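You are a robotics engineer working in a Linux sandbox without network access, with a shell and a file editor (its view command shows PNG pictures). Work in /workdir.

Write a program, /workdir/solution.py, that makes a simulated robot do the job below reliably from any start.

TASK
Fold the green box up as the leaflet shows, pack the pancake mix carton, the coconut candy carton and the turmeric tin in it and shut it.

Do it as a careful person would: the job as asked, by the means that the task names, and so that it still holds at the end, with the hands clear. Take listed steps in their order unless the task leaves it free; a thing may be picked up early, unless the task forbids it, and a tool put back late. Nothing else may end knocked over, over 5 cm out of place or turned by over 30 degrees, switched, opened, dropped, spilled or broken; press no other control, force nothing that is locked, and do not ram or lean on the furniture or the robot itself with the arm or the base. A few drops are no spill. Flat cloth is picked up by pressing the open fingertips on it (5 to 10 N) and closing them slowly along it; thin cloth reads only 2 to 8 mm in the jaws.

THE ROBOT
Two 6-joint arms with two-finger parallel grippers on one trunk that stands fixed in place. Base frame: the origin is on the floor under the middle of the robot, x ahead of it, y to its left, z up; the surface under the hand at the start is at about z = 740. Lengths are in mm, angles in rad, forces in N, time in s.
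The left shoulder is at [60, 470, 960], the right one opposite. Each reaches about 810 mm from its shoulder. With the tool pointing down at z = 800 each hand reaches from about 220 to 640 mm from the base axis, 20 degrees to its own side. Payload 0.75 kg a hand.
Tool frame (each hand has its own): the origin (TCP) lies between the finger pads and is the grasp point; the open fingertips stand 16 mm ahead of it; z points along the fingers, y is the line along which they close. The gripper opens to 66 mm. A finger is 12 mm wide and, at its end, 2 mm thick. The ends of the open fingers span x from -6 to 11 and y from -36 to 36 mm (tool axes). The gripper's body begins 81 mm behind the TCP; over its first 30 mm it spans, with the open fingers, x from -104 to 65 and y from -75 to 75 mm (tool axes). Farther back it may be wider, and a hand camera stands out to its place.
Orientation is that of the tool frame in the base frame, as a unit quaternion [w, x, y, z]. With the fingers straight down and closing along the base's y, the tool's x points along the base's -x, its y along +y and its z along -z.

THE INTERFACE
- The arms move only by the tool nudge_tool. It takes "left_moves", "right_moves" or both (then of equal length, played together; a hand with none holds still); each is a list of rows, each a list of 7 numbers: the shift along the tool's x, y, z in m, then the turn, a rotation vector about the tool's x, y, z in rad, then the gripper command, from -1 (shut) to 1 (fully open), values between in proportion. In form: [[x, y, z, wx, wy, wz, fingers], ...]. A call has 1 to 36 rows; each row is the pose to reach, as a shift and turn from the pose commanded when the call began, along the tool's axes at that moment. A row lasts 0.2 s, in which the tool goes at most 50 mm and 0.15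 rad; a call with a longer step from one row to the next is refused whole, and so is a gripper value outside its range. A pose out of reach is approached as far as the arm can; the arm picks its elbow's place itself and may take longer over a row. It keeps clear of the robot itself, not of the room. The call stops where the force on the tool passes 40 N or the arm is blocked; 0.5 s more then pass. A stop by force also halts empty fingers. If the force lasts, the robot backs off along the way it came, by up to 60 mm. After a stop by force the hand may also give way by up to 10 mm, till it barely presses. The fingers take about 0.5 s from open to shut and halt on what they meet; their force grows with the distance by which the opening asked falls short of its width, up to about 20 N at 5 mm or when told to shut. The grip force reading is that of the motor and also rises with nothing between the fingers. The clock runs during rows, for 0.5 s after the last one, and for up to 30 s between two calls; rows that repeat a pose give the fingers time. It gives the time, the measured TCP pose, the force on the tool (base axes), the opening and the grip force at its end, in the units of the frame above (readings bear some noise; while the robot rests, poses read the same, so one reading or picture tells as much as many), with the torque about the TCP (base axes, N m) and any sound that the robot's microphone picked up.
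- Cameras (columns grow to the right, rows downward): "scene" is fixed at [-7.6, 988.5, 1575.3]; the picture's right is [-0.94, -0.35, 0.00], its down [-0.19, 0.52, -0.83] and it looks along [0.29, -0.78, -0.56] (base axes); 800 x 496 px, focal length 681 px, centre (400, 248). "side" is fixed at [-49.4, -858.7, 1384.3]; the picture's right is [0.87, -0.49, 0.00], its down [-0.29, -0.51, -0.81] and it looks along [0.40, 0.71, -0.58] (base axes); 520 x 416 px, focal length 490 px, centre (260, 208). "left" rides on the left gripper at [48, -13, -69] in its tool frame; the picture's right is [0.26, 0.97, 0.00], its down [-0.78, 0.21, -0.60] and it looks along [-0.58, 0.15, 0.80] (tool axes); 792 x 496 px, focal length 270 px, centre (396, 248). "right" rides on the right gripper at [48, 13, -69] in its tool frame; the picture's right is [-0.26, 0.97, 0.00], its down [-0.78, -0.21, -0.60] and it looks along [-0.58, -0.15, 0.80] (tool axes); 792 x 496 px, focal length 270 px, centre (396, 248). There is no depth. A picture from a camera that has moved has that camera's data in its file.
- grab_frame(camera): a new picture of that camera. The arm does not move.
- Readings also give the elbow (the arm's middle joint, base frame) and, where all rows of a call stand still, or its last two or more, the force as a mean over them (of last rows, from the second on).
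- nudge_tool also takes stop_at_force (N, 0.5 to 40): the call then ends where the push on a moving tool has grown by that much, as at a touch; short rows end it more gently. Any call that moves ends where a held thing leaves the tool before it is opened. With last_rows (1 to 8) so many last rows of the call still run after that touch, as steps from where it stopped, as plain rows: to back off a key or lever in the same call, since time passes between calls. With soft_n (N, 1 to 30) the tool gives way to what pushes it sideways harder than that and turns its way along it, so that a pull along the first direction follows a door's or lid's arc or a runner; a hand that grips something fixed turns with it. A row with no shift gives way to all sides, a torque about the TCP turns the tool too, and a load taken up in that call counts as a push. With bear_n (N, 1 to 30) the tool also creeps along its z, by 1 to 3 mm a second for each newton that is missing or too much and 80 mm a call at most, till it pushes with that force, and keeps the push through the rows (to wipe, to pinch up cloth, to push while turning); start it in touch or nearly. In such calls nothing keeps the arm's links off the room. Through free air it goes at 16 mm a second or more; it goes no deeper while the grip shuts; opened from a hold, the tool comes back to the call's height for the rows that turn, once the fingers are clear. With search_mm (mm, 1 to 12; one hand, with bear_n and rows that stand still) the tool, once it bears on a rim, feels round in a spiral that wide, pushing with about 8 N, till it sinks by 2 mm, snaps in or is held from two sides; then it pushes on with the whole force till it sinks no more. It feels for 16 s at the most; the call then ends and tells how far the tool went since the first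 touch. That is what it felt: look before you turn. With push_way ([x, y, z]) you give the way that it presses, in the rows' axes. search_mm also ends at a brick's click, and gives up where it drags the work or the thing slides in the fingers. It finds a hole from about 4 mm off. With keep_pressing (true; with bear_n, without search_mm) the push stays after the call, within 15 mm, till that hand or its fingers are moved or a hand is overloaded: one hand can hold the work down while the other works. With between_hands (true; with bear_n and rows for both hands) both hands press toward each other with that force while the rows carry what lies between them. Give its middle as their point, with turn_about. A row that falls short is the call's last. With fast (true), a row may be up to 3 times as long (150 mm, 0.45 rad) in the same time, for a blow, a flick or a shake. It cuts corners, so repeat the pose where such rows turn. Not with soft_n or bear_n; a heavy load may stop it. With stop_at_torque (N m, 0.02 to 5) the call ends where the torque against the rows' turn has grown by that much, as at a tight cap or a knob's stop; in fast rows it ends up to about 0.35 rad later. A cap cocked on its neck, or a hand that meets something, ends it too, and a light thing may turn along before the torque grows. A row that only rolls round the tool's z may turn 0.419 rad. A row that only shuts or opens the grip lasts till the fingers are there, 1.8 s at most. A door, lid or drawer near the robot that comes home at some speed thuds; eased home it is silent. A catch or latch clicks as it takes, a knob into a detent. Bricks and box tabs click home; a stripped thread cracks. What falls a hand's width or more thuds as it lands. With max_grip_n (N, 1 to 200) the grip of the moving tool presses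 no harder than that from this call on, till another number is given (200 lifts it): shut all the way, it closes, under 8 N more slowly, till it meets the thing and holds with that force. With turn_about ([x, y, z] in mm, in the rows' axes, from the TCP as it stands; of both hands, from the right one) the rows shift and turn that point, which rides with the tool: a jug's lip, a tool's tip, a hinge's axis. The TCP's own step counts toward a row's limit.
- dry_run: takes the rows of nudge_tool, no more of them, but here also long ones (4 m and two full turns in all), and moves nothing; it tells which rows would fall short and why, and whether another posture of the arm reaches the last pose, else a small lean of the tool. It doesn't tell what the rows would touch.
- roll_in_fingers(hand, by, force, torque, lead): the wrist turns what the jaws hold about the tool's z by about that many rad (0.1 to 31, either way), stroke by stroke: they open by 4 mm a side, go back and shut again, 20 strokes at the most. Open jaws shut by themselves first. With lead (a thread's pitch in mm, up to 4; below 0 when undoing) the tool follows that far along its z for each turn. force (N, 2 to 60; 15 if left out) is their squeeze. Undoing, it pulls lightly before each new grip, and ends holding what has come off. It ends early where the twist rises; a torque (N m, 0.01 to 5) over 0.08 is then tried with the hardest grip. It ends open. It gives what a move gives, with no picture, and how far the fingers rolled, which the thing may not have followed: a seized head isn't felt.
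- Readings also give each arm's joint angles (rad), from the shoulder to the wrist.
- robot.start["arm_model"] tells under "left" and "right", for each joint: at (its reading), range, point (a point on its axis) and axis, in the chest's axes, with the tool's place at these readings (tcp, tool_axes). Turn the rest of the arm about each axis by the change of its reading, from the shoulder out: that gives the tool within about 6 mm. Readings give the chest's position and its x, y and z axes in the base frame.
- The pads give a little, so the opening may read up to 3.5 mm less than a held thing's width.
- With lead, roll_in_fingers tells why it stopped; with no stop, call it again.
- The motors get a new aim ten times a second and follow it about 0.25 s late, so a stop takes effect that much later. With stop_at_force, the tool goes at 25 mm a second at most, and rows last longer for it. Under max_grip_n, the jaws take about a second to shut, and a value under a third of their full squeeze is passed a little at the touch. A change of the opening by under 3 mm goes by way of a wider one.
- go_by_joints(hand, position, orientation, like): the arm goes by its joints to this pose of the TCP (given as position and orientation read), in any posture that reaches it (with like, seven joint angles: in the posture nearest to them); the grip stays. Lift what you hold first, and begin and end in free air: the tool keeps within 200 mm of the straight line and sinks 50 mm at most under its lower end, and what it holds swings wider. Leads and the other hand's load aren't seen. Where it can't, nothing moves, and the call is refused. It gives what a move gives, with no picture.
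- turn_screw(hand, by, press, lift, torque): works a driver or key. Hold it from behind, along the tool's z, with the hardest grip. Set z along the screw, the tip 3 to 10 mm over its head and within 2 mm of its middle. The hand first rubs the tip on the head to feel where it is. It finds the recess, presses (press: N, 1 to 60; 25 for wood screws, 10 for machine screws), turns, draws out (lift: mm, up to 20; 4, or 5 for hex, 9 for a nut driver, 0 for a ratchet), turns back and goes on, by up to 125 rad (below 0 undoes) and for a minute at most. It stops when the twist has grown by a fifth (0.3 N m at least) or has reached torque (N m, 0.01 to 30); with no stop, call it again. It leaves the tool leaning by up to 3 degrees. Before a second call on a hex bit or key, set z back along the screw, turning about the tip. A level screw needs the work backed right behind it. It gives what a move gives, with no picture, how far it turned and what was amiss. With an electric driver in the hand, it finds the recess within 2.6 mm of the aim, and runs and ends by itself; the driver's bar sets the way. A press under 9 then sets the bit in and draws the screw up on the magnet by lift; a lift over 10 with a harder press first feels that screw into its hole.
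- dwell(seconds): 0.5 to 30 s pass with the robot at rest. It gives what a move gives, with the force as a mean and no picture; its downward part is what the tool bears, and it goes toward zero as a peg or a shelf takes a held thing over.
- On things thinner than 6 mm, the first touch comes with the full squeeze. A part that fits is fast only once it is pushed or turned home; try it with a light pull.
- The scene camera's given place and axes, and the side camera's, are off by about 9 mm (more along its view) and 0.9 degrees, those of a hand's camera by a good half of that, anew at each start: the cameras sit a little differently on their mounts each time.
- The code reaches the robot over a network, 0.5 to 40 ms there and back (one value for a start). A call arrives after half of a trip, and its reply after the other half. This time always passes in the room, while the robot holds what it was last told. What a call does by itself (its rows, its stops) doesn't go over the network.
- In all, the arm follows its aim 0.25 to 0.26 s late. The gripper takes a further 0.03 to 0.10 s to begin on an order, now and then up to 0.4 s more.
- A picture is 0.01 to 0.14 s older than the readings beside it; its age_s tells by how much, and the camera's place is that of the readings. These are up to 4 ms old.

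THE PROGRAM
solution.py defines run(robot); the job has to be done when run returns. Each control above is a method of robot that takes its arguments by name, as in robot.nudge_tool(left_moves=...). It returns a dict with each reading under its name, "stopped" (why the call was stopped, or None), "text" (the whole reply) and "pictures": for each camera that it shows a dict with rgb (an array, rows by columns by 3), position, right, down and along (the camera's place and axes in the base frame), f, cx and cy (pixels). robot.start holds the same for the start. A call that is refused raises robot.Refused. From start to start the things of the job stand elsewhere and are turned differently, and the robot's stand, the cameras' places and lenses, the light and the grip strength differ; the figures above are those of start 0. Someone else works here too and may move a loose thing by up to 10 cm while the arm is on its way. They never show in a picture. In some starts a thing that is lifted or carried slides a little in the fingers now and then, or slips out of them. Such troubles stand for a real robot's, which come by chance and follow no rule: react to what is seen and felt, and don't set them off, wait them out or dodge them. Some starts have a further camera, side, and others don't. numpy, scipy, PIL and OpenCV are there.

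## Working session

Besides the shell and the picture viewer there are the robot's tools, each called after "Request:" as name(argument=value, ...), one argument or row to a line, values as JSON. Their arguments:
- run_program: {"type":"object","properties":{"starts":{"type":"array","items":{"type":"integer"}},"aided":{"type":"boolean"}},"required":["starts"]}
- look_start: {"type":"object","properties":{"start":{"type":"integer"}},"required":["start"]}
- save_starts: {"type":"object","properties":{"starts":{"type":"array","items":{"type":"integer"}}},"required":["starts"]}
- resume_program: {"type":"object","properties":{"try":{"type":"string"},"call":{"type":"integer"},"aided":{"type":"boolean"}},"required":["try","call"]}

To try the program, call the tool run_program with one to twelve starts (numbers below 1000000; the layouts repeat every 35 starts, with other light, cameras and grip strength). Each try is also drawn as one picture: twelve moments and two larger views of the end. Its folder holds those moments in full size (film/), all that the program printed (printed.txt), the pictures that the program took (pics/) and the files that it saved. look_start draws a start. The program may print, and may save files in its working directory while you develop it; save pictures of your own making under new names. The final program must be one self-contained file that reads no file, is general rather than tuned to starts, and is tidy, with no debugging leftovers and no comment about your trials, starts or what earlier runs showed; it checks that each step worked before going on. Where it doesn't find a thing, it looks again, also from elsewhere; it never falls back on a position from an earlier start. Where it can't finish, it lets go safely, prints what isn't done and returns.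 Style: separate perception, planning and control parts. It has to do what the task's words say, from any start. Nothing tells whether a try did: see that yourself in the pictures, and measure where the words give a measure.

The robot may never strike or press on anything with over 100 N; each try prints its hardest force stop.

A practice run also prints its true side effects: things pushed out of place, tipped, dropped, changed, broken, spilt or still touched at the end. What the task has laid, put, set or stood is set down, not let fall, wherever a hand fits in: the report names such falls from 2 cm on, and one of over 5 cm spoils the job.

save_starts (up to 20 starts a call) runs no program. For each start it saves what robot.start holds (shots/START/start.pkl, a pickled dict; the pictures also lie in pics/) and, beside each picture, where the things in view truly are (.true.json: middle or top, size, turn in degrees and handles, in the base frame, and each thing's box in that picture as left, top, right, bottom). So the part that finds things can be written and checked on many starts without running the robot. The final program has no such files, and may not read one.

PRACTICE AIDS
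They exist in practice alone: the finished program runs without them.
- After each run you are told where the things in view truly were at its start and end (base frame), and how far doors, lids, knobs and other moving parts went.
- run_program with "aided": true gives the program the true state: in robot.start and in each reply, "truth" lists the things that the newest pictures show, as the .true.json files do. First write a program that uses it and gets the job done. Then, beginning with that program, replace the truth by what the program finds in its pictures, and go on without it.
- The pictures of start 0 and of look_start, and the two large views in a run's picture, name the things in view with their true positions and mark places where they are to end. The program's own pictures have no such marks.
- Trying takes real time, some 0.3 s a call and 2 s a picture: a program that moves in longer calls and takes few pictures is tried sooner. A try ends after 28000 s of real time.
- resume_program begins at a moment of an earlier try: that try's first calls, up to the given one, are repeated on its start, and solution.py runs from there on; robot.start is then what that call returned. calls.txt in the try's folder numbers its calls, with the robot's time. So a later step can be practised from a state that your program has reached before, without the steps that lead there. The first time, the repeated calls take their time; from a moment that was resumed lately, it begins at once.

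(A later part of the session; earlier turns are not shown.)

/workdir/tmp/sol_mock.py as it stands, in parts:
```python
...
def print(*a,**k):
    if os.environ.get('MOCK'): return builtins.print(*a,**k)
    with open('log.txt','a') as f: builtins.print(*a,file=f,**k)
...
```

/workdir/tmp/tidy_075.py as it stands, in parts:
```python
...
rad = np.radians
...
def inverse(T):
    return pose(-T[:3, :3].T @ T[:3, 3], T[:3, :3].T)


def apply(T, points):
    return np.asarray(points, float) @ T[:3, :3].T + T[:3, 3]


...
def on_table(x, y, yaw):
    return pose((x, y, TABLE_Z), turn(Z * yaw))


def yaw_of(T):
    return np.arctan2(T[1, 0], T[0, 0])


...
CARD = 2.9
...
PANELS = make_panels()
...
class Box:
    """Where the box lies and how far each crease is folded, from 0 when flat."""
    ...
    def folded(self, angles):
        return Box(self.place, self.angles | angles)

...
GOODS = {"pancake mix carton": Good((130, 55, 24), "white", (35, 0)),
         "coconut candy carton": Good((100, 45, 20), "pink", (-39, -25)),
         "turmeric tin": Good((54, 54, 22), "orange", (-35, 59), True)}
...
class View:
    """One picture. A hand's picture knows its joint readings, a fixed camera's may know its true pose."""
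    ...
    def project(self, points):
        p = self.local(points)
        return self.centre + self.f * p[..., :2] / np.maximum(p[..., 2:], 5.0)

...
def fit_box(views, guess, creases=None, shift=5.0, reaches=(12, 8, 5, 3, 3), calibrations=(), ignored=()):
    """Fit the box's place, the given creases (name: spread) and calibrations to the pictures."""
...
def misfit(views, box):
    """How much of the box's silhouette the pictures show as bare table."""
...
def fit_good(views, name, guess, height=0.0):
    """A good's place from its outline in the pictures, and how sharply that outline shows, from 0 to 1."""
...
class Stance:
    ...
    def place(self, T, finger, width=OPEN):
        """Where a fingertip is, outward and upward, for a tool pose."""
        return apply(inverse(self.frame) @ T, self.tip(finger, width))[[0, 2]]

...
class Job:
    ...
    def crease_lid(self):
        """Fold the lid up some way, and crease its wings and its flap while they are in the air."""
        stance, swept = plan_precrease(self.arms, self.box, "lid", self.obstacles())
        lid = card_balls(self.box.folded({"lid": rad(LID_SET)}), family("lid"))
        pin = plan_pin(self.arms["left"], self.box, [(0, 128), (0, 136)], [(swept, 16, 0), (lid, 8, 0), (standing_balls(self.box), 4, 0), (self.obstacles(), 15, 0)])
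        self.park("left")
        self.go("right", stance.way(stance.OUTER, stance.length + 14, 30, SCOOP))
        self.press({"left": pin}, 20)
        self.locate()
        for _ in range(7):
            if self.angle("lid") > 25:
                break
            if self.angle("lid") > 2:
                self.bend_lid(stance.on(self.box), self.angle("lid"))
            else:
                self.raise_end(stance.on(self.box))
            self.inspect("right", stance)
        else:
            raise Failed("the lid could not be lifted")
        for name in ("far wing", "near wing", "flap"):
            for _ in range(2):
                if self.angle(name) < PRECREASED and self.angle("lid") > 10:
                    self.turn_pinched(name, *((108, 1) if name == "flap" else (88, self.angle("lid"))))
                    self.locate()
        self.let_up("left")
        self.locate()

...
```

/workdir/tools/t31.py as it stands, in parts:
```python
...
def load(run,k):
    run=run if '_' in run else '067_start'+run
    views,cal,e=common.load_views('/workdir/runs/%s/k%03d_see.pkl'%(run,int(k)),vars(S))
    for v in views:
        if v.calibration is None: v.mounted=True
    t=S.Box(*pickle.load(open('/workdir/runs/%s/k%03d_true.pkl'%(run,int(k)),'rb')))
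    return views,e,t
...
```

View /workdir/tmp/s112.png

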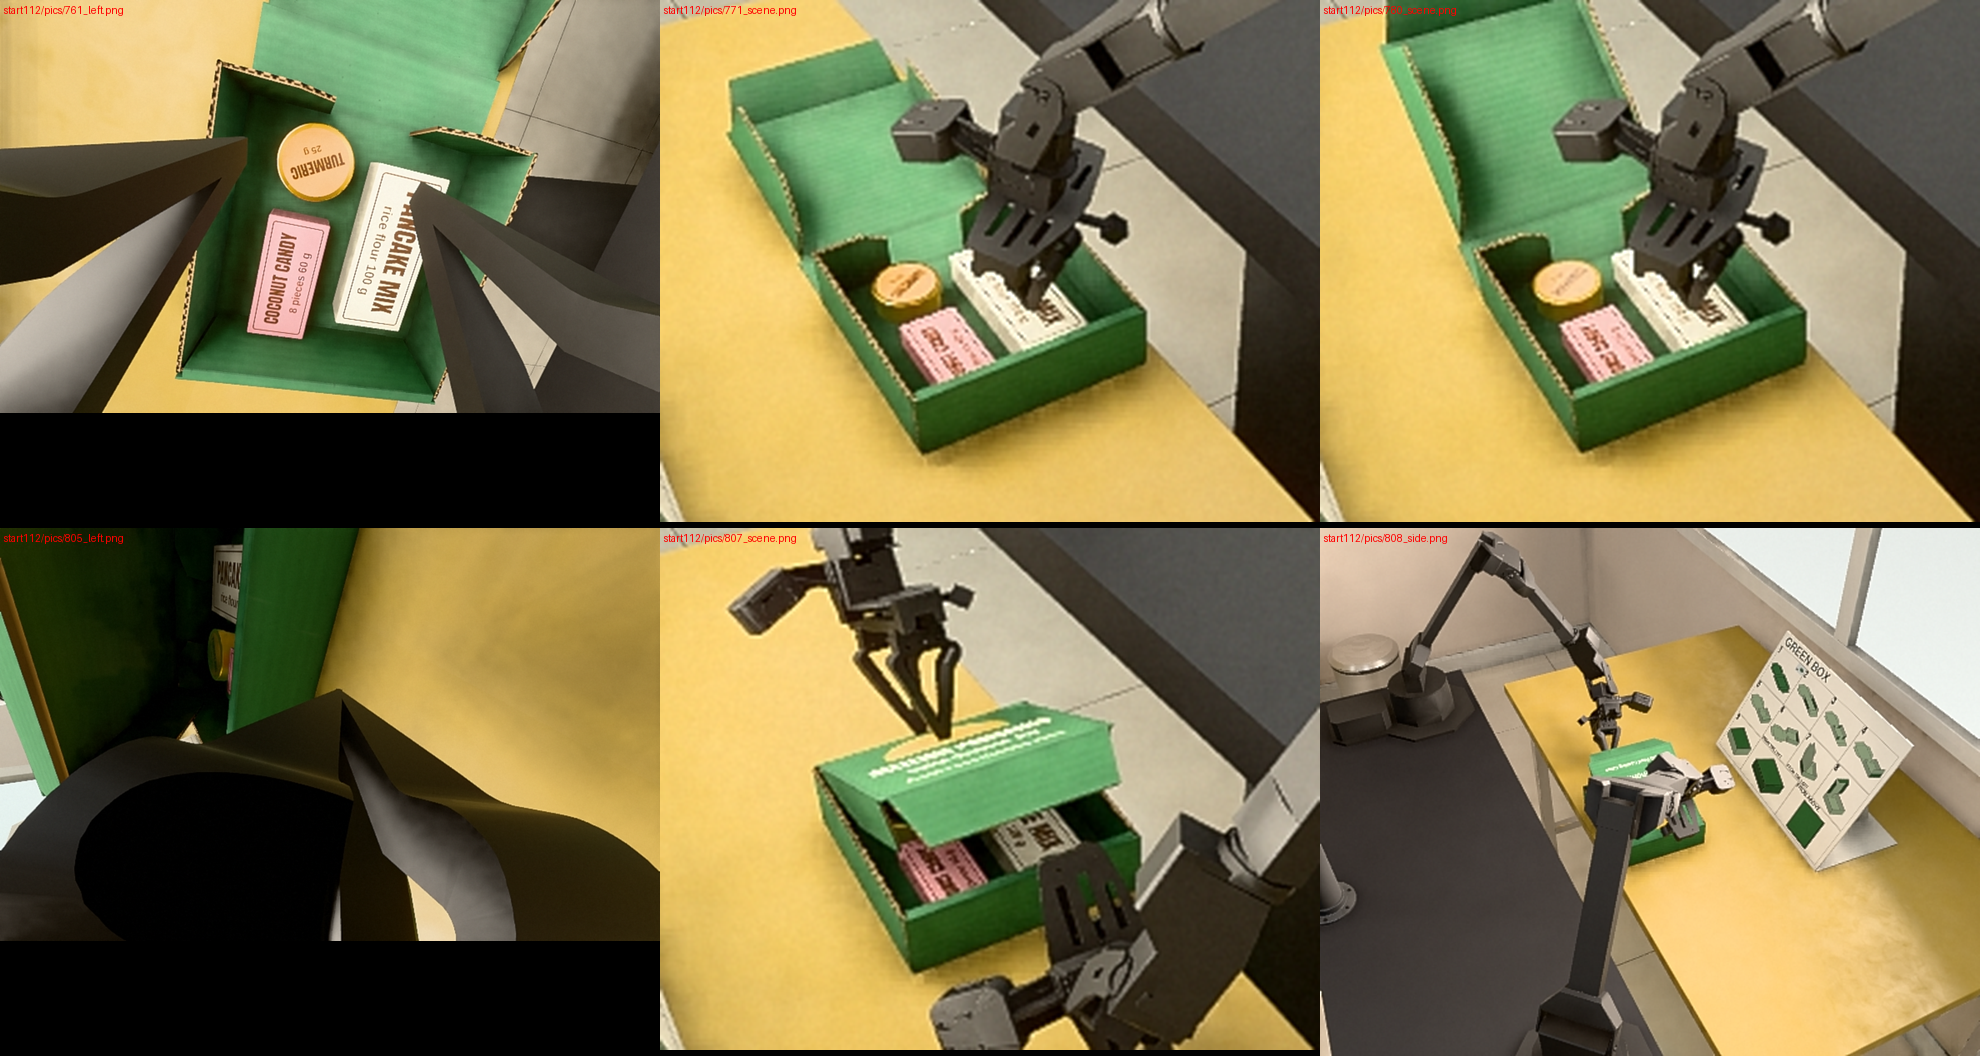

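View /workdir/tmp/s117.png

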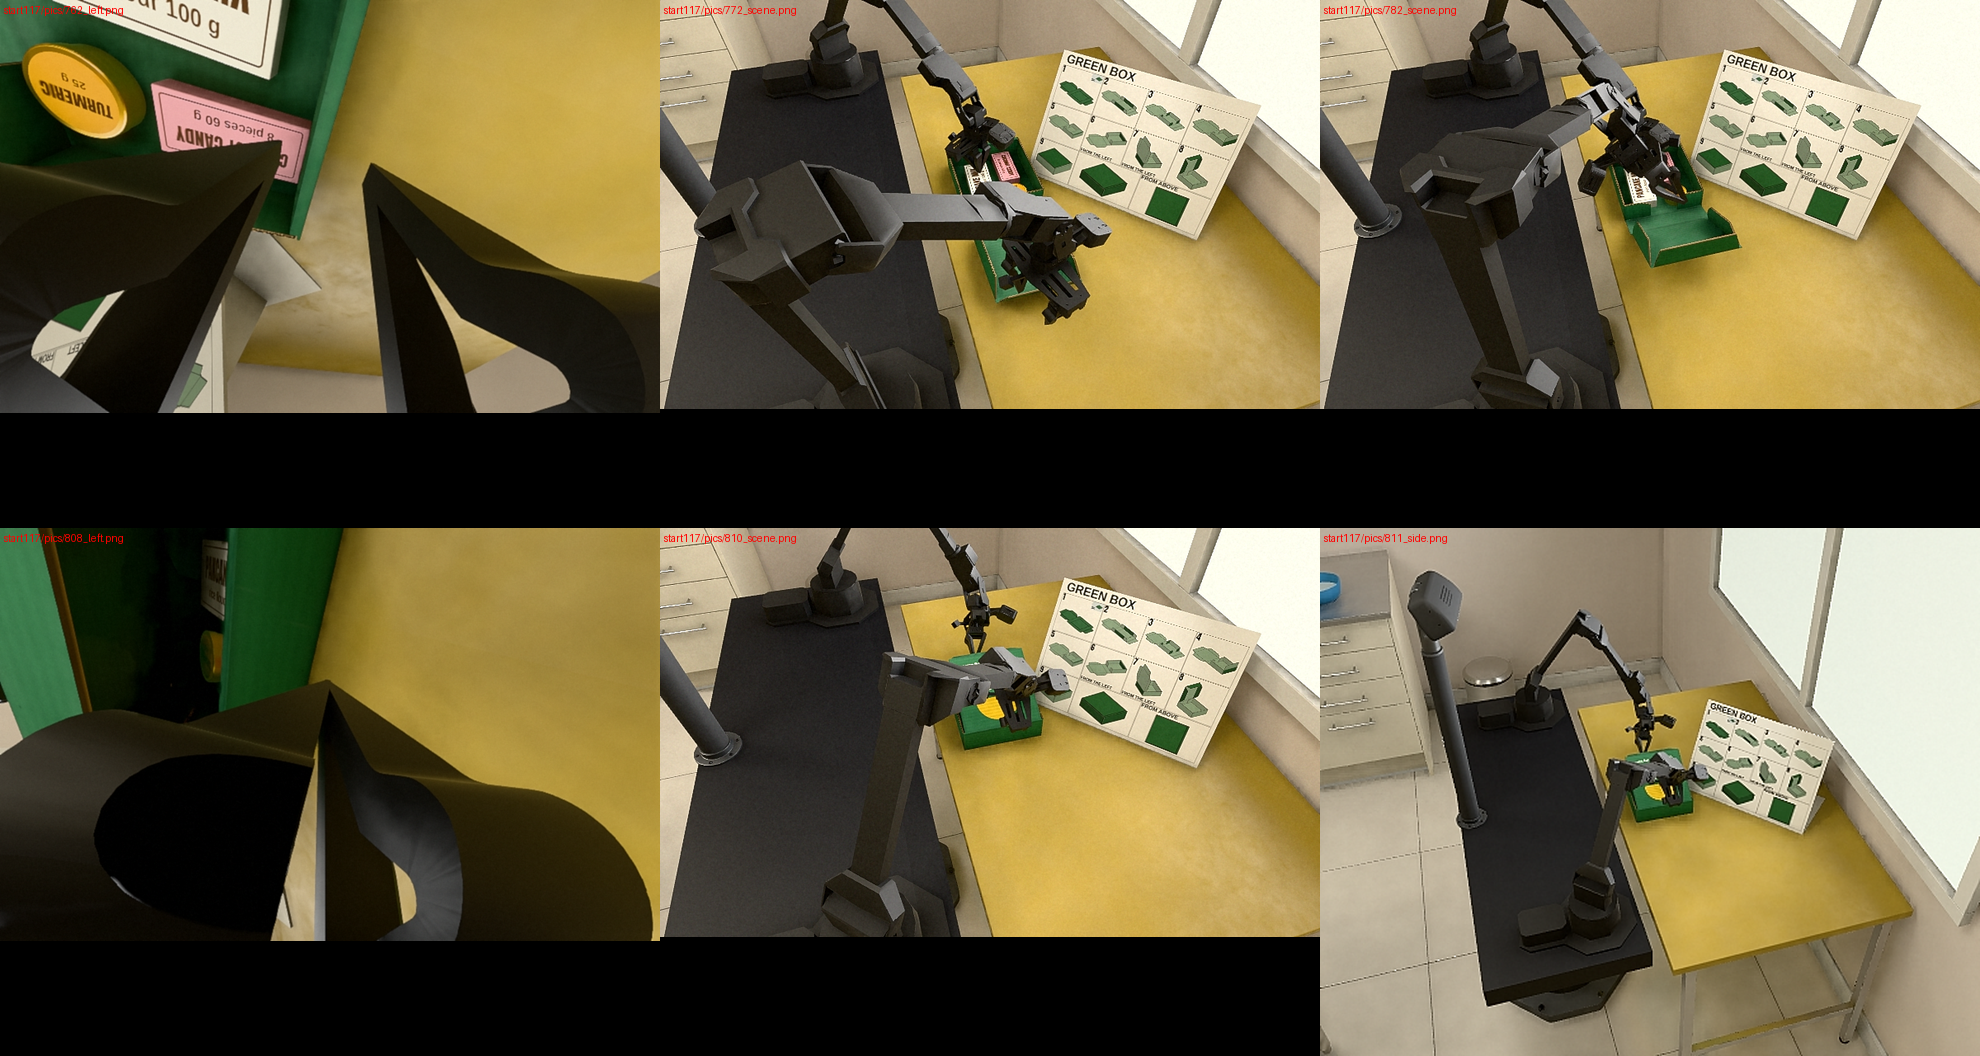

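```bash
cd /workdir; cat > tmp/sh.py <<'E'
from PIL import Image, ImageDraw
import glob,numpy as np
def sheet(items,out,cols=3,w=660,gamma=1):
    ims=[]
    for f,crop in items:
        im=Image.open(f).convert('RGB')
        if crop: im=im.crop(crop)
        im=im.resize((w,int(w*im.height/im.width)),Image.LANCZOS); im=im.point(lambda v:255*(v/255)**gamma); ImageDraw.Draw(im).text((4,4),f[9:],fill='red'); ims.append(im)
    h=max(i.height for i in ims); S=Image.new('RGB',(cols*w,h*((len(ims)+cols-1)//cols)))
    for k,i in enumerate(ims): S.paste(i,(k%cols*w,k//cols*h))
    S.save(out)
items=[]
for d in sorted(glob.glob('runs/075_start*')):
    L=sorted(glob.glob(d+'/pics/*_left.png'),key=lambda f:int(f.split('/')[-1].split('_')[0]))
    if '124' in d: continue
    items.append((L[-2],(60,0,460,300)))
sheet(items,'tmp/sl.png',4,480,0.6)
a='runs/075_start112/pics/'
sheet([(a+'780_scene.png',(270,190,410,310)),(a+'807_scene.png',(270,190,410,310))],'tmp/s112.png',2,900,0.7)
E
python3 tmp/sh.py; grep -n "PACKING_PLACE =\|LID_HELD\b.*=\|LID_SHUT" src/c_planning.py src/a_model.py; sed -n '/^def backstop_way/,/^def /p;/^def pushing_ways/,/^def /p' src/c_planning.py;  for s in 112 117 101 103; do tail -62 runs/075_start$s/calls.txt | awk '{printf "%s:%s%s ",$1,$2,($4=="nudge_tool"?"":substr($4,1,1))}'; echo; done
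```

```text
src/c_planning.py:10:LID_SET, LID_LIFTED, LID_LEANING, LID_HELD, LID_SHUT = 80.0, 73.0, 105.0, 151.0, 173.0
src/c_planning.py:11:LID_CREASES, PACKING_PLACE = ("back", "lid"), (385, 34, 180, 12)
def pushing_ways(stance, first):
    """The shut fingers push the lid upright from behind, by its corner."""
    ways = [stance.way(stance.INNER, *(lid_point(a, FLAP_HINGE - LID_HINGE, 3.5) - polar(25, 72)), -45, 0.0, polar(2, a + 90))
            for a in np.linspace(min(first, 65), 70, 6)]
    return ways + [stance.way(stance.INNER, 40, 150, -45, 0.0, (-1, 0))]


def backstop_way(stance, push=0.0):
def backstop_way(stance, push=0.0):
    """The shut fingers stand against the front wall, low enough for the flap to pass over them."""
    return stance.way(stance.OUTER, -2 * HALF_DEPTH - CARD / 2, 36, 52, 0.0, (push, 0))


def righting_ways(stance):
733:1069.7 734:1071.0 735:1071.8 736:1071.8g 737:1071.8g 738:1071.9g 739:1074.9 740:1076.3 741:1077.6 742:1082.7 743:1086.2d 744:1090.5 745:1090.5g 746:1090.6g 747:1090.7g 748:1095.3 749:1100.5 750:1102.8 751:1106.1 752:1107.4 753:1108.2 754:1108.9 755:1109.6 756:1111.9 757:1113.6 758:1114.7 759:1115.9 760:1117.3 761:1118.4 762:1119.3 763:1120.2 764:1121.4 765:1122.3 766:1123.5 767:1124.6 768:1125.3 769:1127.8d 770:1130.0 771:1130.0g 772:1130.0g 773:1130.1g 774:1130.1g 775:1137.1 776:1138.6 777:1140.2 778:1141.5 779:1144.0 780:1146.4 781:1147.9 782:1149.2 783:1152.7 784:1153.9 785:1155.0 786:1155.7 787:1159.2d 788:1161.2 789:1164.2 790:1167.1 791:1167.1g 792:1167.2g 793:1167.2g 794:1167.3g 
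737:1132.2 738:1132.3g 739:1132.3g 740:1132.4g 741:1140.5 742:1141.5 743:1142.8 744:1144.1 745:1149.2 746:1152.8d 747:1156.3 748:1156.3g 749:1156.3g 750:1156.4g 751:1164.7 752:1167.3 753:1172.5 754:1174.8 755:1178.1 756:1179.5 757:1180.2 758:1180.9 759:1181.6 760:1184.0 761:1185.8 762:1186.9 763:1188.0 764:1189.1 765:1190.3 766:1191.2 767:1192.1 768:1193.3 769:1194.3 770:1195.4 771:1196.5 772:1197.2 773:1199.8d 774:1201.9 775:1201.9g 776:1201.9g 777:1202.0g 778:1202.0g 779:1207.3 780:1209.0 781:1210.6 782:1211.9 783:1214.4 784:1216.9 785:1219.0 786:1220.3 787:1223.9 788:1225.0 789:1226.2 790:1226.9 791:1230.4d 792:1232.3 793:1235.2 794:1238.2 795:1238.2g 796:1238.2g 797:1238.3g 798:1238.3g 
725:1066.2d 726:1070.6 727:1070.6g 728:1070.6g 729:1070.7g 730:1075.5 731:1080.6 732:1083.0 733:1086.5 734:1087.8 735:1088.5 736:1089.2 737:1090.0 738:1092.3 739:1094.0 740:1095.1 741:1096.2 742:1097.4 743:1098.5 744:1099.4 745:1100.3 746:1101.5 747:1102.4 748:1103.5 749:1104.6 750:1105.3 751:1107.8d 752:1110.0 753:1110.0g 754:1110.0g 755:1110.1g 756:1110.1g 757:1115.5 758:1115.5g 759:1115.6g 760:1115.6g 761:1115.6g 762:1119.3 763:1119.3g 764:1119.3g 765:1119.4g 766:1119.4g 767:1121.6 768:1123.4 769:1125.2 770:1126.5 771:1129.0 772:1130.9 773:1132.4 774:1134.3 775:1138.0 776:1139.1 777:1140.2 778:1140.9 779:1144.4d 780:1146.3 781:1149.3 782:1152.2 783:1152.2g 784:1152.2g 785:1152.3g 786:1152.3g 
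673:1034.8 674:1034.9g 675:1034.9g 676:1035.0g 677:1043.3 678:1045.4 679:1050.5 680:1052.9 681:1057.5 682:1058.8 683:1059.5 684:1060.5 685:1061.2 686:1063.6 687:1065.3 688:1066.4 689:1067.7 690:1068.8 691:1070.0 692:1070.7 693:1071.6 694:1072.8 695:1073.8 696:1074.9 697:1076.1 698:1077.0 699:1079.5d 700:1081.7 701:1081.7g 702:1081.8g 703:1081.8g 704:1081.9g 705:1085.7 706:1085.7g 707:1085.8g 708:1085.8g 709:1085.9g 710:1090.0 711:1090.0g 712:1090.1g 713:1090.1g 714:1090.2g 715:1095.4 716:1097.1 717:1098.3 718:1099.6 719:1102.0 720:1104.5 721:1106.0 722:1107.9 723:1111.5 724:1112.6 725:1113.7 726:1114.5 727:1118.0d 728:1119.9 729:1122.9 730:1125.8 731:1125.8g 732:1125.9g 733:1126.0g 734:1126.0g 
```

View /workdir/tmp/sl.png

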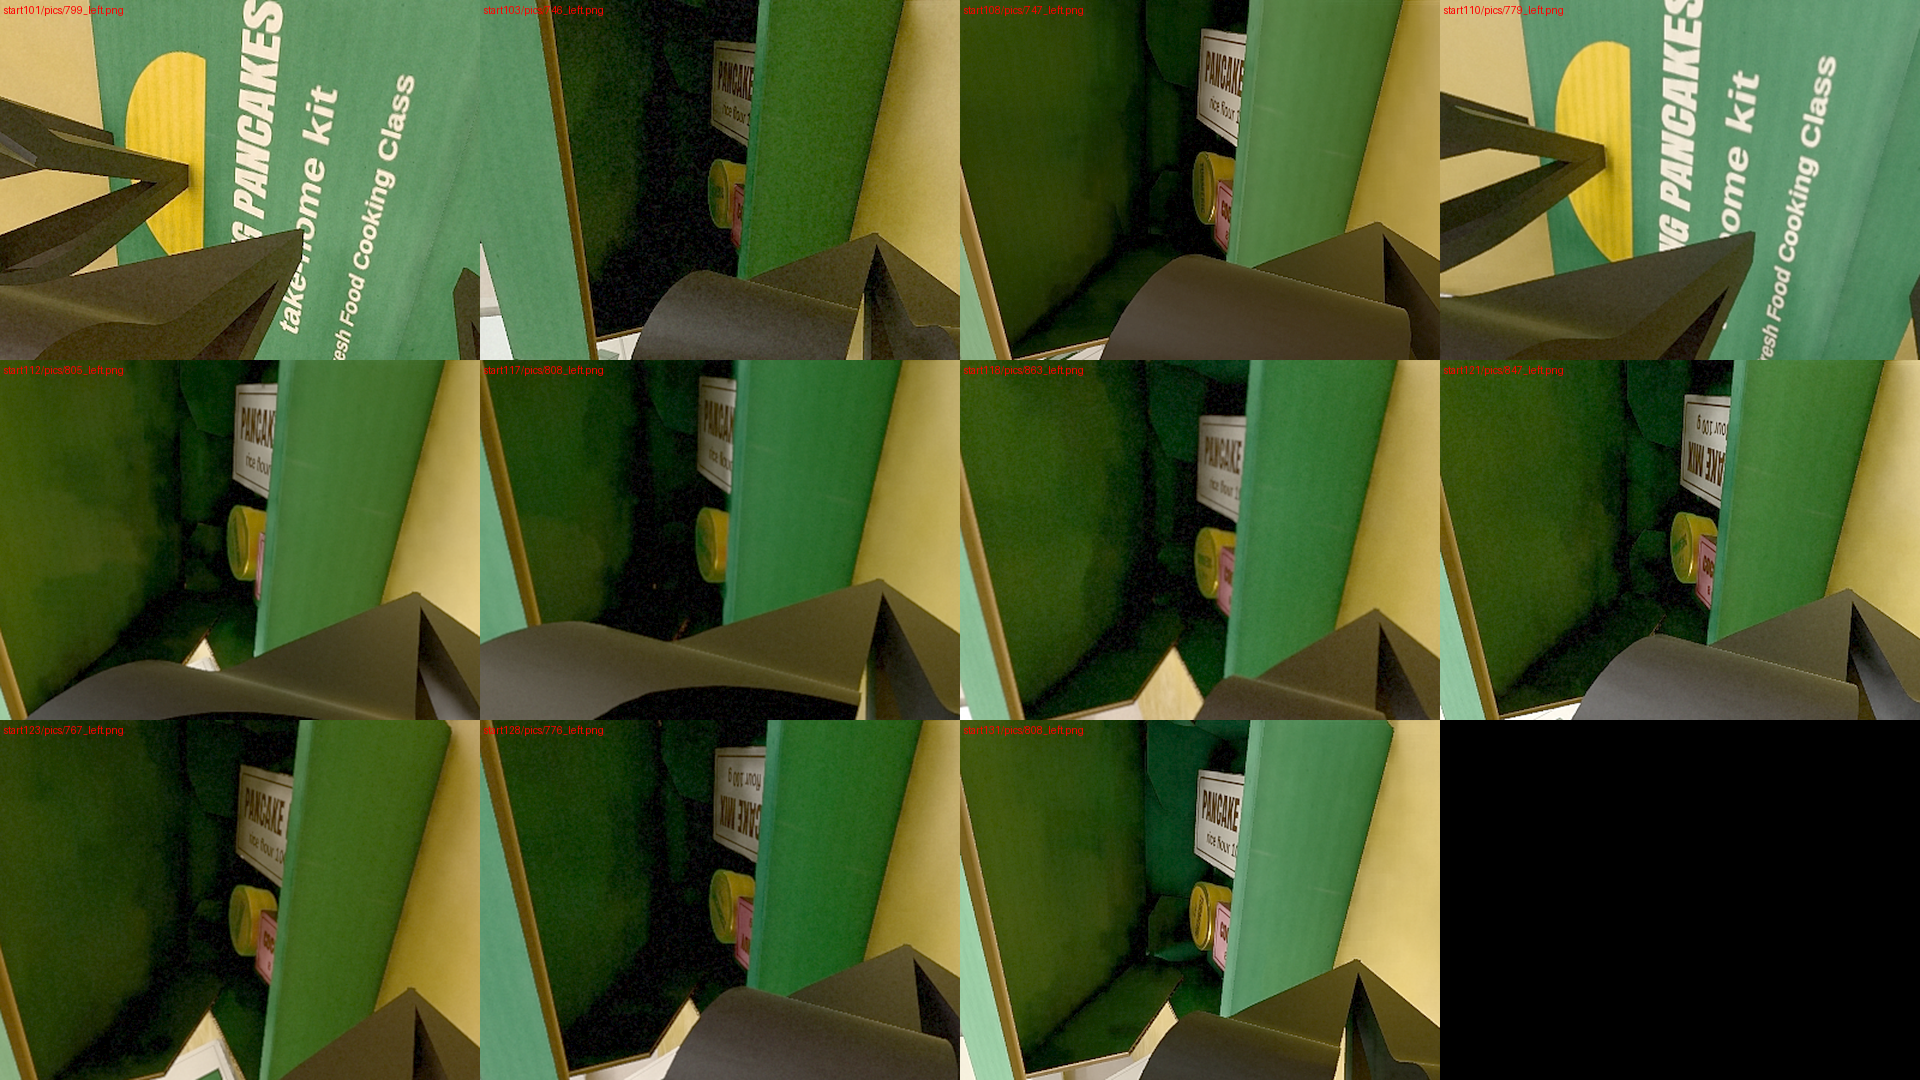

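View /workdir/tmp/s112.png

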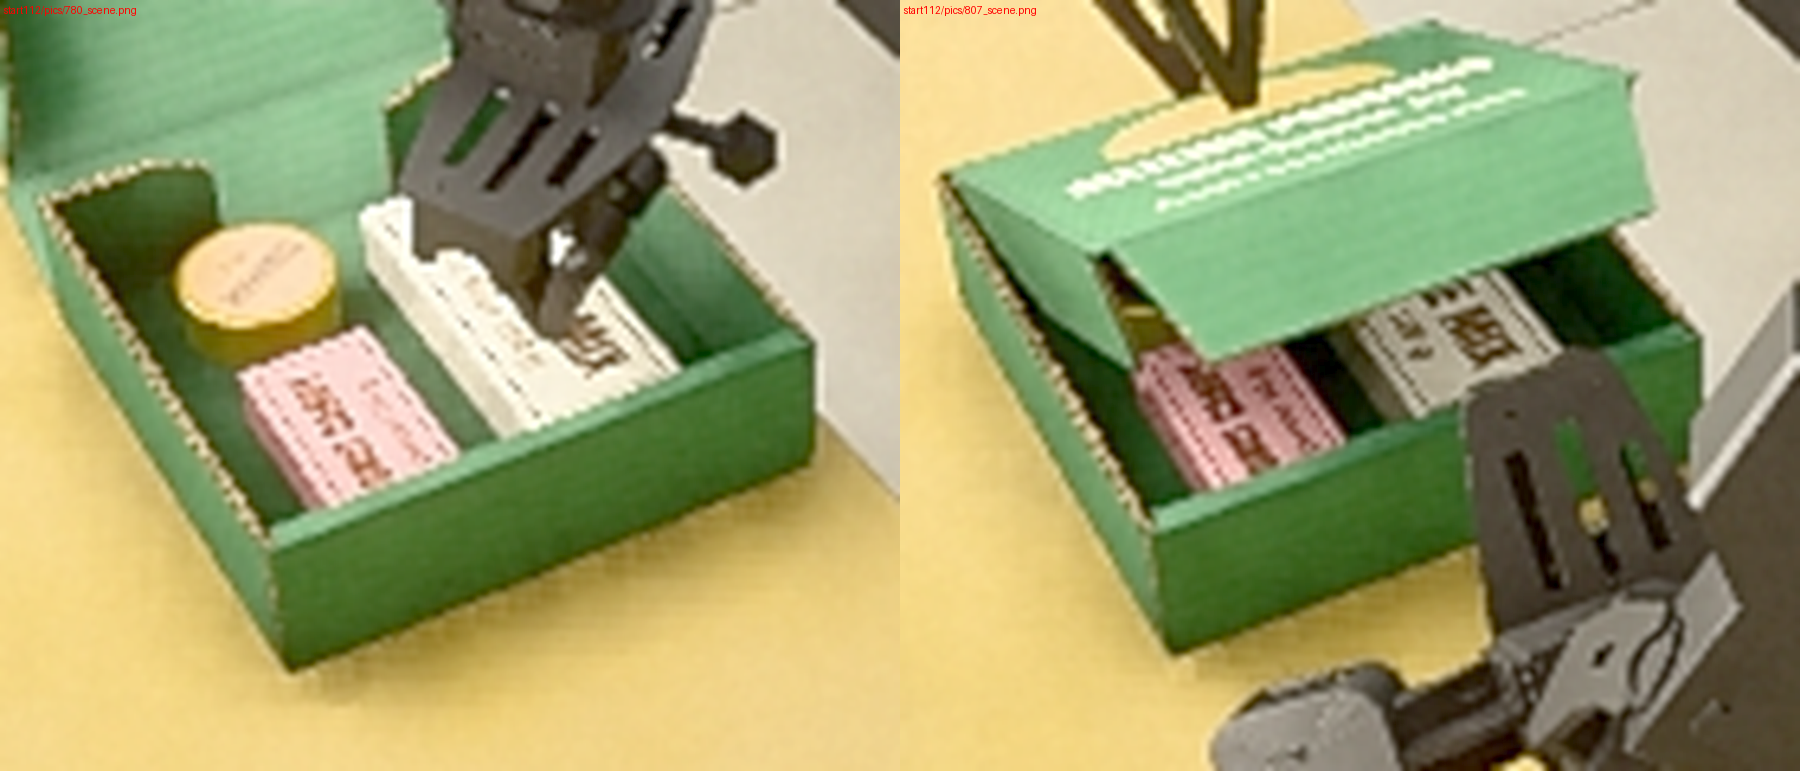

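```bash
cd /workdir; sed -n '/^class View/,/^def /p' src/b_perception.py | head -70; sed -n '/^def fit_good/,/^def /p' src/b_perception.py; cat runs/075_start112/pics/761_left.json; grep -n "CARD\b.*=\|HALF_DEPTH.*=\|FLAP_HINGE.*=" src/a_model.py | head; sed -n '/^def grasp_in_good/,/^def /p' src/c_planning.py; for s in 112 117 108; do ls runs/075_start$s/pics | grep png | sort -n | tail -38 | head -24 | tr '\n' ' '; echo; done
```

```text
class View:
    """One picture. A hand's picture knows its joint readings, a fixed camera's may know its true pose."""

    def __init__(self, picture, calibration=None, q=None, mount=None):
        self.calibration, self.q, self.mounted = calibration, q, mount is not None
        self.f, self.centre = picture["f"], np.array([picture["cx"], picture["cy"]]) - 0.5
        self.given = pose(picture["position"], np.array([picture[k] for k in ("right", "down", "along")]).T)
        if self.mounted:
            self.given = mount
        self.rgb = np.asarray(picture["rgb"])
        smooth = cv2.GaussianBlur(self.rgb.astype(np.float32), (0, 0), 0.7) + 3
        self.red, self.bright, self.greenness, self.yellowness = (image.astype(np.float16) for image in (
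            smooth[..., 0], smooth.max(axis=2), np.log(smooth[..., 1] / smooth[..., 0]), np.log(smooth[..., 1] / smooth[..., 2])))
        self.slack = np.zeros(6)
        self.update()

    def update(self):
        """Work the camera's pose out anew from the calibration and this picture's own slack."""
        if self.calibration:
            q = self.q + self.calibration.error(self.q) + self.slack
            self.camera = self.calibration.arm.tool(q) @ self.calibration.camera_in_tool()
        else:
            self.camera = pose(self.given[:3, 3] + self.slack[:3], turn(self.slack[3:]) @ self.given[:3, :3])

    def slack_spread(self):
        if self.calibration:
            return np.array([.002, .002, .003, .004, .004, .005])
        return np.repeat((1.5, 0.0015) if self.mounted else (8.0, 0.012), 3)

    def slack_twists(self):
        """How each slack value moves the camera, as rows of a turn and a shift of the origin."""
        if not self.calibration:
            return np.array([np.r_[0, 0, 0, e] for e in np.eye(3)]
                            + [np.r_[e, np.cross(self.camera[:3, 3], e)] for e in np.eye(3)])
        arm = self.calibration.arm
        elbow, wrist, axes, _ = arm.links(self.q + self.calibration.error(self.q))
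        return np.c_[axes, np.cross([arm.shoulder, arm.shoulder, elbow, wrist, wrist, wrist], axes)]

    def calibration_twists(self):
        joints = self.slack_twists()
        axes = self.calibration.tool(self.q)[:3, :3].T
        return np.vstack([joints, joints * self.calibration.arm.weight_torques(self.q)[:, None],
                          np.c_[np.zeros((3, 3)), axes], np.c_[axes, np.cross(self.camera[:3, 3], axes)]])

    def local(self, points):
        return (np.asarray(points, float) - self.camera[:3, 3]) @ self.camera[:3, :3]

    def project(self, points):
        p = self.local(points)
        return self.centre + self.f * p[..., :2] / np.maximum(p[..., 2:], 5.0)

    def on_plane(self, pixels, z):
        rays = np.c_[(np.asarray(pixels, float) - self.centre) / self.f, np.ones(len(pixels))] @ self.camera[:3, :3].T
        return self.camera[:3, 3] + rays * ((z - self.camera[2, 3]) / np.minimum(rays[:, 2:], -1e-3))

    @staticmethod
    def sample(image, pixels):
        """An image's values between its pixels; not a number outside it."""
        inside = np.all((pixels >= 0) & (pixels < np.array(image.shape[::-1]) - 1), axis=-1)
        (u, a), (v, b) = (np.divmod(np.where(inside, pixels[..., k], 0), 1) for k in (0, 1))
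        u, v = u.astype(int), v.astype(int)
        rows = [(1 - a) * image[v + k, u] + a * image[v + k, u + 1] for k in (0, 1)]
        return np.where(inside, (1 - b) * rows[0] + b * rows[1], np.nan)

    def fill(self, mask, corners, value=1):
        """Draw a flat polygon into a mask, cut off where it passes behind the camera."""
        p, kept = self.local(corners), []
        for a, b in zip(p, np.roll(p, -1, axis=0)):
            if a[2] > 10:
                kept.append(a)
def fit_good(views, name, guess, height=0.0):
    """A good's place from its outline in the pictures, and how sharply that outline shows, from 0 to 1."""
    good = GOODS[name]
    corners = np.vstack([good.foot + Z * height, good.foot + Z * (height + good.size[2])])

    def contrast(values, spread):
        place, steps = on_table(*values[:2], values[2] / 40), []
        for view in views:
            points = apply(place, corners)
            if view.local(points)[:, 2].min() < 30:
                continue
            hull = cv2.convexHull(view.project(points).astype(np.float32))[:, 0]
            sides = np.roll(hull, -1, axis=0) - hull
            share = np.linspace(0.05, 0.95, 2 if good.round else 10)[:, None, None]
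            outward = spread * view.f / np.linalg.norm(view.local(place[:3, 3])) * sides[:, ::-1] * (1, -1)
            outward /= np.linalg.norm(sides, axis=1, keepdims=True) + 1e-6
            step = sum(s * view.sample(view.kinds[good.kind], hull + share * sides - s * k * outward)
                       for s in (1, -1) for k in (0.33, 0.67, 1)) / 3
            steps.append(np.average(np.nan_to_num(step).mean(axis=0), weights=np.linalg.norm(sides, axis=1)))
        return -np.sum(np.square(np.maximum(steps, 0)))

    values = np.array([*guess[:2, 3], 40 * yaw_of(guess)])
    for spread in (16, 7, 3):
        simplex = values + np.vstack([np.zeros(3), spread * 0.7 * np.eye(3)])
        result = minimize(contrast, values, (spread,), "Nelder-Mead", options={"initial_simplex": simplex, "xatol": 0.2, "fatol": 1e-3})
        values = result.x
    return pose(Z * height) @ on_table(*values[:2], values[2] / 40), np.sqrt(-result.fun / len(views))
{"position": [421.4, -32.8, 928.6], "right": [-0.9794, -0.1954, 0.0509], "down": [-0.1763, 0.9503, 0.2564], "along": [-0.0985, 0.2421, -0.9652], "f": 269.5, "cx": 396.0, "cy": 248.0, "age_s": 0.04}193:CARD = 2.9
194:HALF_WIDTH, HALF_DEPTH, WALL = 91.5, 96.6, 53.0
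196:TOP_HINGE, INNER_HINGE, LID_HINGE, FLAP_HINGE = -149.5, -156.3, 149.6, 332.5
def grasp_in_good(name, spin, lean):
    """The tool's pose in a good's frame: across its width, leaning along its length."""
    R = turn(Z * rad(spin)) @ turn(Y * rad(lean)) @ np.diag([-1.0, 1, -1])
    return pose(Z * (4 + 5 * abs(np.sin(rad(lean)))) - R @ TIP, R)


def plan_carry(arms, name, place, berth, obstacles, walls):
664_scene.png 665_side.png 672_left.png 673_right.png 674_scene.png 675_side.png 678_right.png 699_right.png 700_left.png 701_right.png 702_scene.png 703_side.png 706_left.png 729_left.png 730_left.png 731_right.png 732_scene.png 733_side.png 736_left.png 760_left.png 761_left.png 762_right.png 763_scene.png 764_side.png 
690_left.png 691_right.png 692_scene.png 693_side.png 696_left.png 718_left.png 719_left.png 720_right.png 721_scene.png 722_side.png 725_left.png 745_left.png 746_left.png 747_right.png 748_scene.png 749_side.png 752_left.png 753_right.png 754_scene.png 755_side.png 762_left.png 763_right.png 764_scene.png 765_side.png 
605_scene.png 606_side.png 613_left.png 614_right.png 615_scene.png 616_side.png 620_right.png 643_right.png 644_left.png 645_right.png 646_scene.png 647_side.png 650_left.png 672_left.png 673_left.png 674_right.png 675_scene.png 676_side.png 679_left.png 702_left.png 703_left.png 704_right.png 705_scene.png 706_side.png 
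```

```bash
cd /workdir; cat > tmp/m1.py <<'E'
import sys,glob,json,numpy as np,cv2
sys.path.insert(0,'/workdir/tmp')
from tidy_075 import *
from PIL import Image
View.slack_spread=lambda s:np.repeat((12.0,0.06),3)
s=sys.argv[1]; d=f'runs/075_start{s}/pics/'
L=sorted(int(f.split('/')[-1].split('_')[0]) for f in glob.glob(d+'*_left.png'))
pairs=[n for n in L if n-1 in L][-2:]
out=[]
for n in pairs:
    p=json.load(open(d+f'{n:03d}_left.json')); p['rgb']=np.array(Image.open(d+f'{n:03d}_left.png').convert('RGB'))
    ang={k:rad(90) for k in PANELS if k not in('floor','back','lid','flap')}|{'lid':rad(7),'flap':rad(60),'far wing':rad(104),'near wing':rad(98)}
    best=None
    for dx,dy in ((0,0),(14,0),(-14,0),(0,14),(0,-14)):
        v=View(p); b=Box(on_table(388+dx,36+dy,np.pi)).folded(ang)
        b=fit_box([v],b,shift=10,reaches=(40,30,20,12,8,5,3,3))
        m=misfit([v],b)
        if best is None or m<best[0]: best=(m,v,b)
    m,v,b=best; txt=f'{s} pic{n} misfit {m:.3f}'
    im=p['rgb'].copy()
    for name in list(GOODS)[:2 if n==pairs[0] else 3]:
        T,sh=fit_good([v],name,b.place@GOODS[name].berth,CARD); r=inverse(b.place)@T
        txt+=f' | {name[:4]} {np.round(r[:2,3]-GOODS[name].berth[:2,3],1)} yaw{(np.degrees(yaw_of(r))%180-90)*(not GOODS[name].round):.0f} s{sh:.2f}'
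        cv2.polylines(im,[v.project(apply(T,GOODS[name].foot+Z*GOODS[name].size[2])).round().astype(np.int32)],True,(255,0,0))
    cv2.polylines(im,[v.project(apply(b.place,[(91.5*a,96.6*c,54) for a,c in((1,1),(1,-1),(-1,-1),(-1,1))])).round().astype(np.int32)],True,(0,0,255))
    print(txt); out.append(im)
Image.fromarray(out[-1]).resize((528,331)).save(f'tmp/m1_{s}.png')
E
for s in 101 103 108 110 112 117 118 121 123 128 131; do OMP_NUM_THREADS=1 python3 tmp/m1.py $s 2>&1 | tail -2 & done | sort; python3 -c "
from PIL import Image;import glob
F=sorted(glob.glob('tmp/m1_*.png'));S=Image.new('RGB',(528*4,331*3))
for k,f in enumerate(F):S.paste(Image.open(f),(k%4*528,k//4*331))
S.save('tmp/m1.png')"
```

```text
101 pic715 misfit 0.005 | panc [-0.2  0.2] yaw0 s0.55 | coco [ 0.4 -3.5] yaw-0 s0.89
101 pic746 misfit 0.004 | panc [5.  2.9] yaw-4 s0.50 | coco [ 1.4 -6.2] yaw-1 s0.83 | turm [ 0.1 -4.2] yaw0 s0.75
103 pic659 misfit 0.000 | panc [-4.3  7.1] yaw1 s0.65 | coco [-2.4  0.5] yaw1 s0.83
103 pic690 misfit 0.004 | panc [5.8 6.5] yaw-3 s0.59 | coco [-1.2 -2.9] yaw1 s0.92 | turm [-0.8 -1.4] yaw0 s0.75
108 pic673 misfit 0.000 | panc [ -5.2 -12.7] yaw1 s0.47 | coco [-4.1  6.2] yaw-1 s0.81
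108 pic703 misfit 0.004 | panc [1.8 2.5] yaw-4 s0.70 | coco [-3.5 -0.7] yaw-1 s0.87 | turm [ 0.5 -5.9] yaw0 s0.73
110 pic702 misfit 0.000 | panc [-0.5 -1.5] yaw-1 s0.51 | coco [-2.3  1.6] yaw0 s0.79
110 pic729 misfit 0.002 | panc [9.5 1. ] yaw-3 s0.51 | coco [-0.3 -1.2] yaw1 s0.90 | turm [-3.3  0.7] yaw0 s0.80
112 pic730 misfit 0.002 | panc [0.4 2.8] yaw0 s0.62 | coco [ 0.3 -7.2] yaw0 s0.80
112 pic761 misfit 0.041 | panc [1.3 4.2] yaw-1 s0.73 | coco [  1.7 -10. ] yaw-0 s0.94 | turm [ 1.4 -0.2] yaw0 s0.81
117 pic719 misfit 0.008 | panc [-1.8  2.1] yaw2 s0.50 | coco [ -3.  -16.1] yaw-0 s0.49
117 pic746 misfit 0.382 | panc [ 0. -0.] yaw0 s0.00 | coco [-13.1  -4.9] yaw2 s0.00 | turm [-16.1  -8.8] yaw-0 s0.03
118 pic763 misfit 0.003 | panc [-2.4  7.6] yaw1 s0.67 | coco [0.4 0.2] yaw0 s0.74
118 pic799 misfit 0.014 | panc [-0.5  5.6] yaw-1 s0.72 | coco [ 0.2 -2.6] yaw-0 s0.77 | turm [-0.9 -7.6] yaw-0 s0.67
121 pic772 misfit 0.000 | panc [-1. -5.] yaw-0 s0.66 | coco [-1.7  2.5] yaw0 s0.74
121 pic803 misfit 0.004 | panc [ 1.3 -3.2] yaw-2 s0.60 | coco [ 0.1 -0.2] yaw-0 s0.93 | turm [-0.3  1. ] yaw0 s0.71
123 pic695 misfit 0.001 | panc [ -3.8 -46.1] yaw-0 s0.55 | coco [ -1.  -50.1] yaw-0 s0.53
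123 pic725 misfit 0.006 | panc [0.8 6.8] yaw-3 s0.65 | coco [ 0.3 -3.7] yaw-0 s0.83 | turm [-2.8  0.6] yaw0 s0.74
128 pic691 misfit 0.001 | panc [-5.8 12.5] yaw2 s0.67 | coco [-2.3 -0.2] yaw1 s0.81
128 pic731 misfit 0.005 | panc [2.6 5.2] yaw-1 s0.62 | coco [-1.3 -3.3] yaw1 s0.89 | turm [-0.  -4.2] yaw0 s0.68
131 pic701 misfit 0.001 | panc [-6.6  8.3] yaw3 s0.65 | coco [ 1. -0.] yaw0 s0.90
131 pic730 misfit 0.002 | panc [0. 0.] yaw0 s0.00 | coco [0. 0.] yaw0 s0.00 | turm [-1.  -3.1] yaw0 s0.59
```

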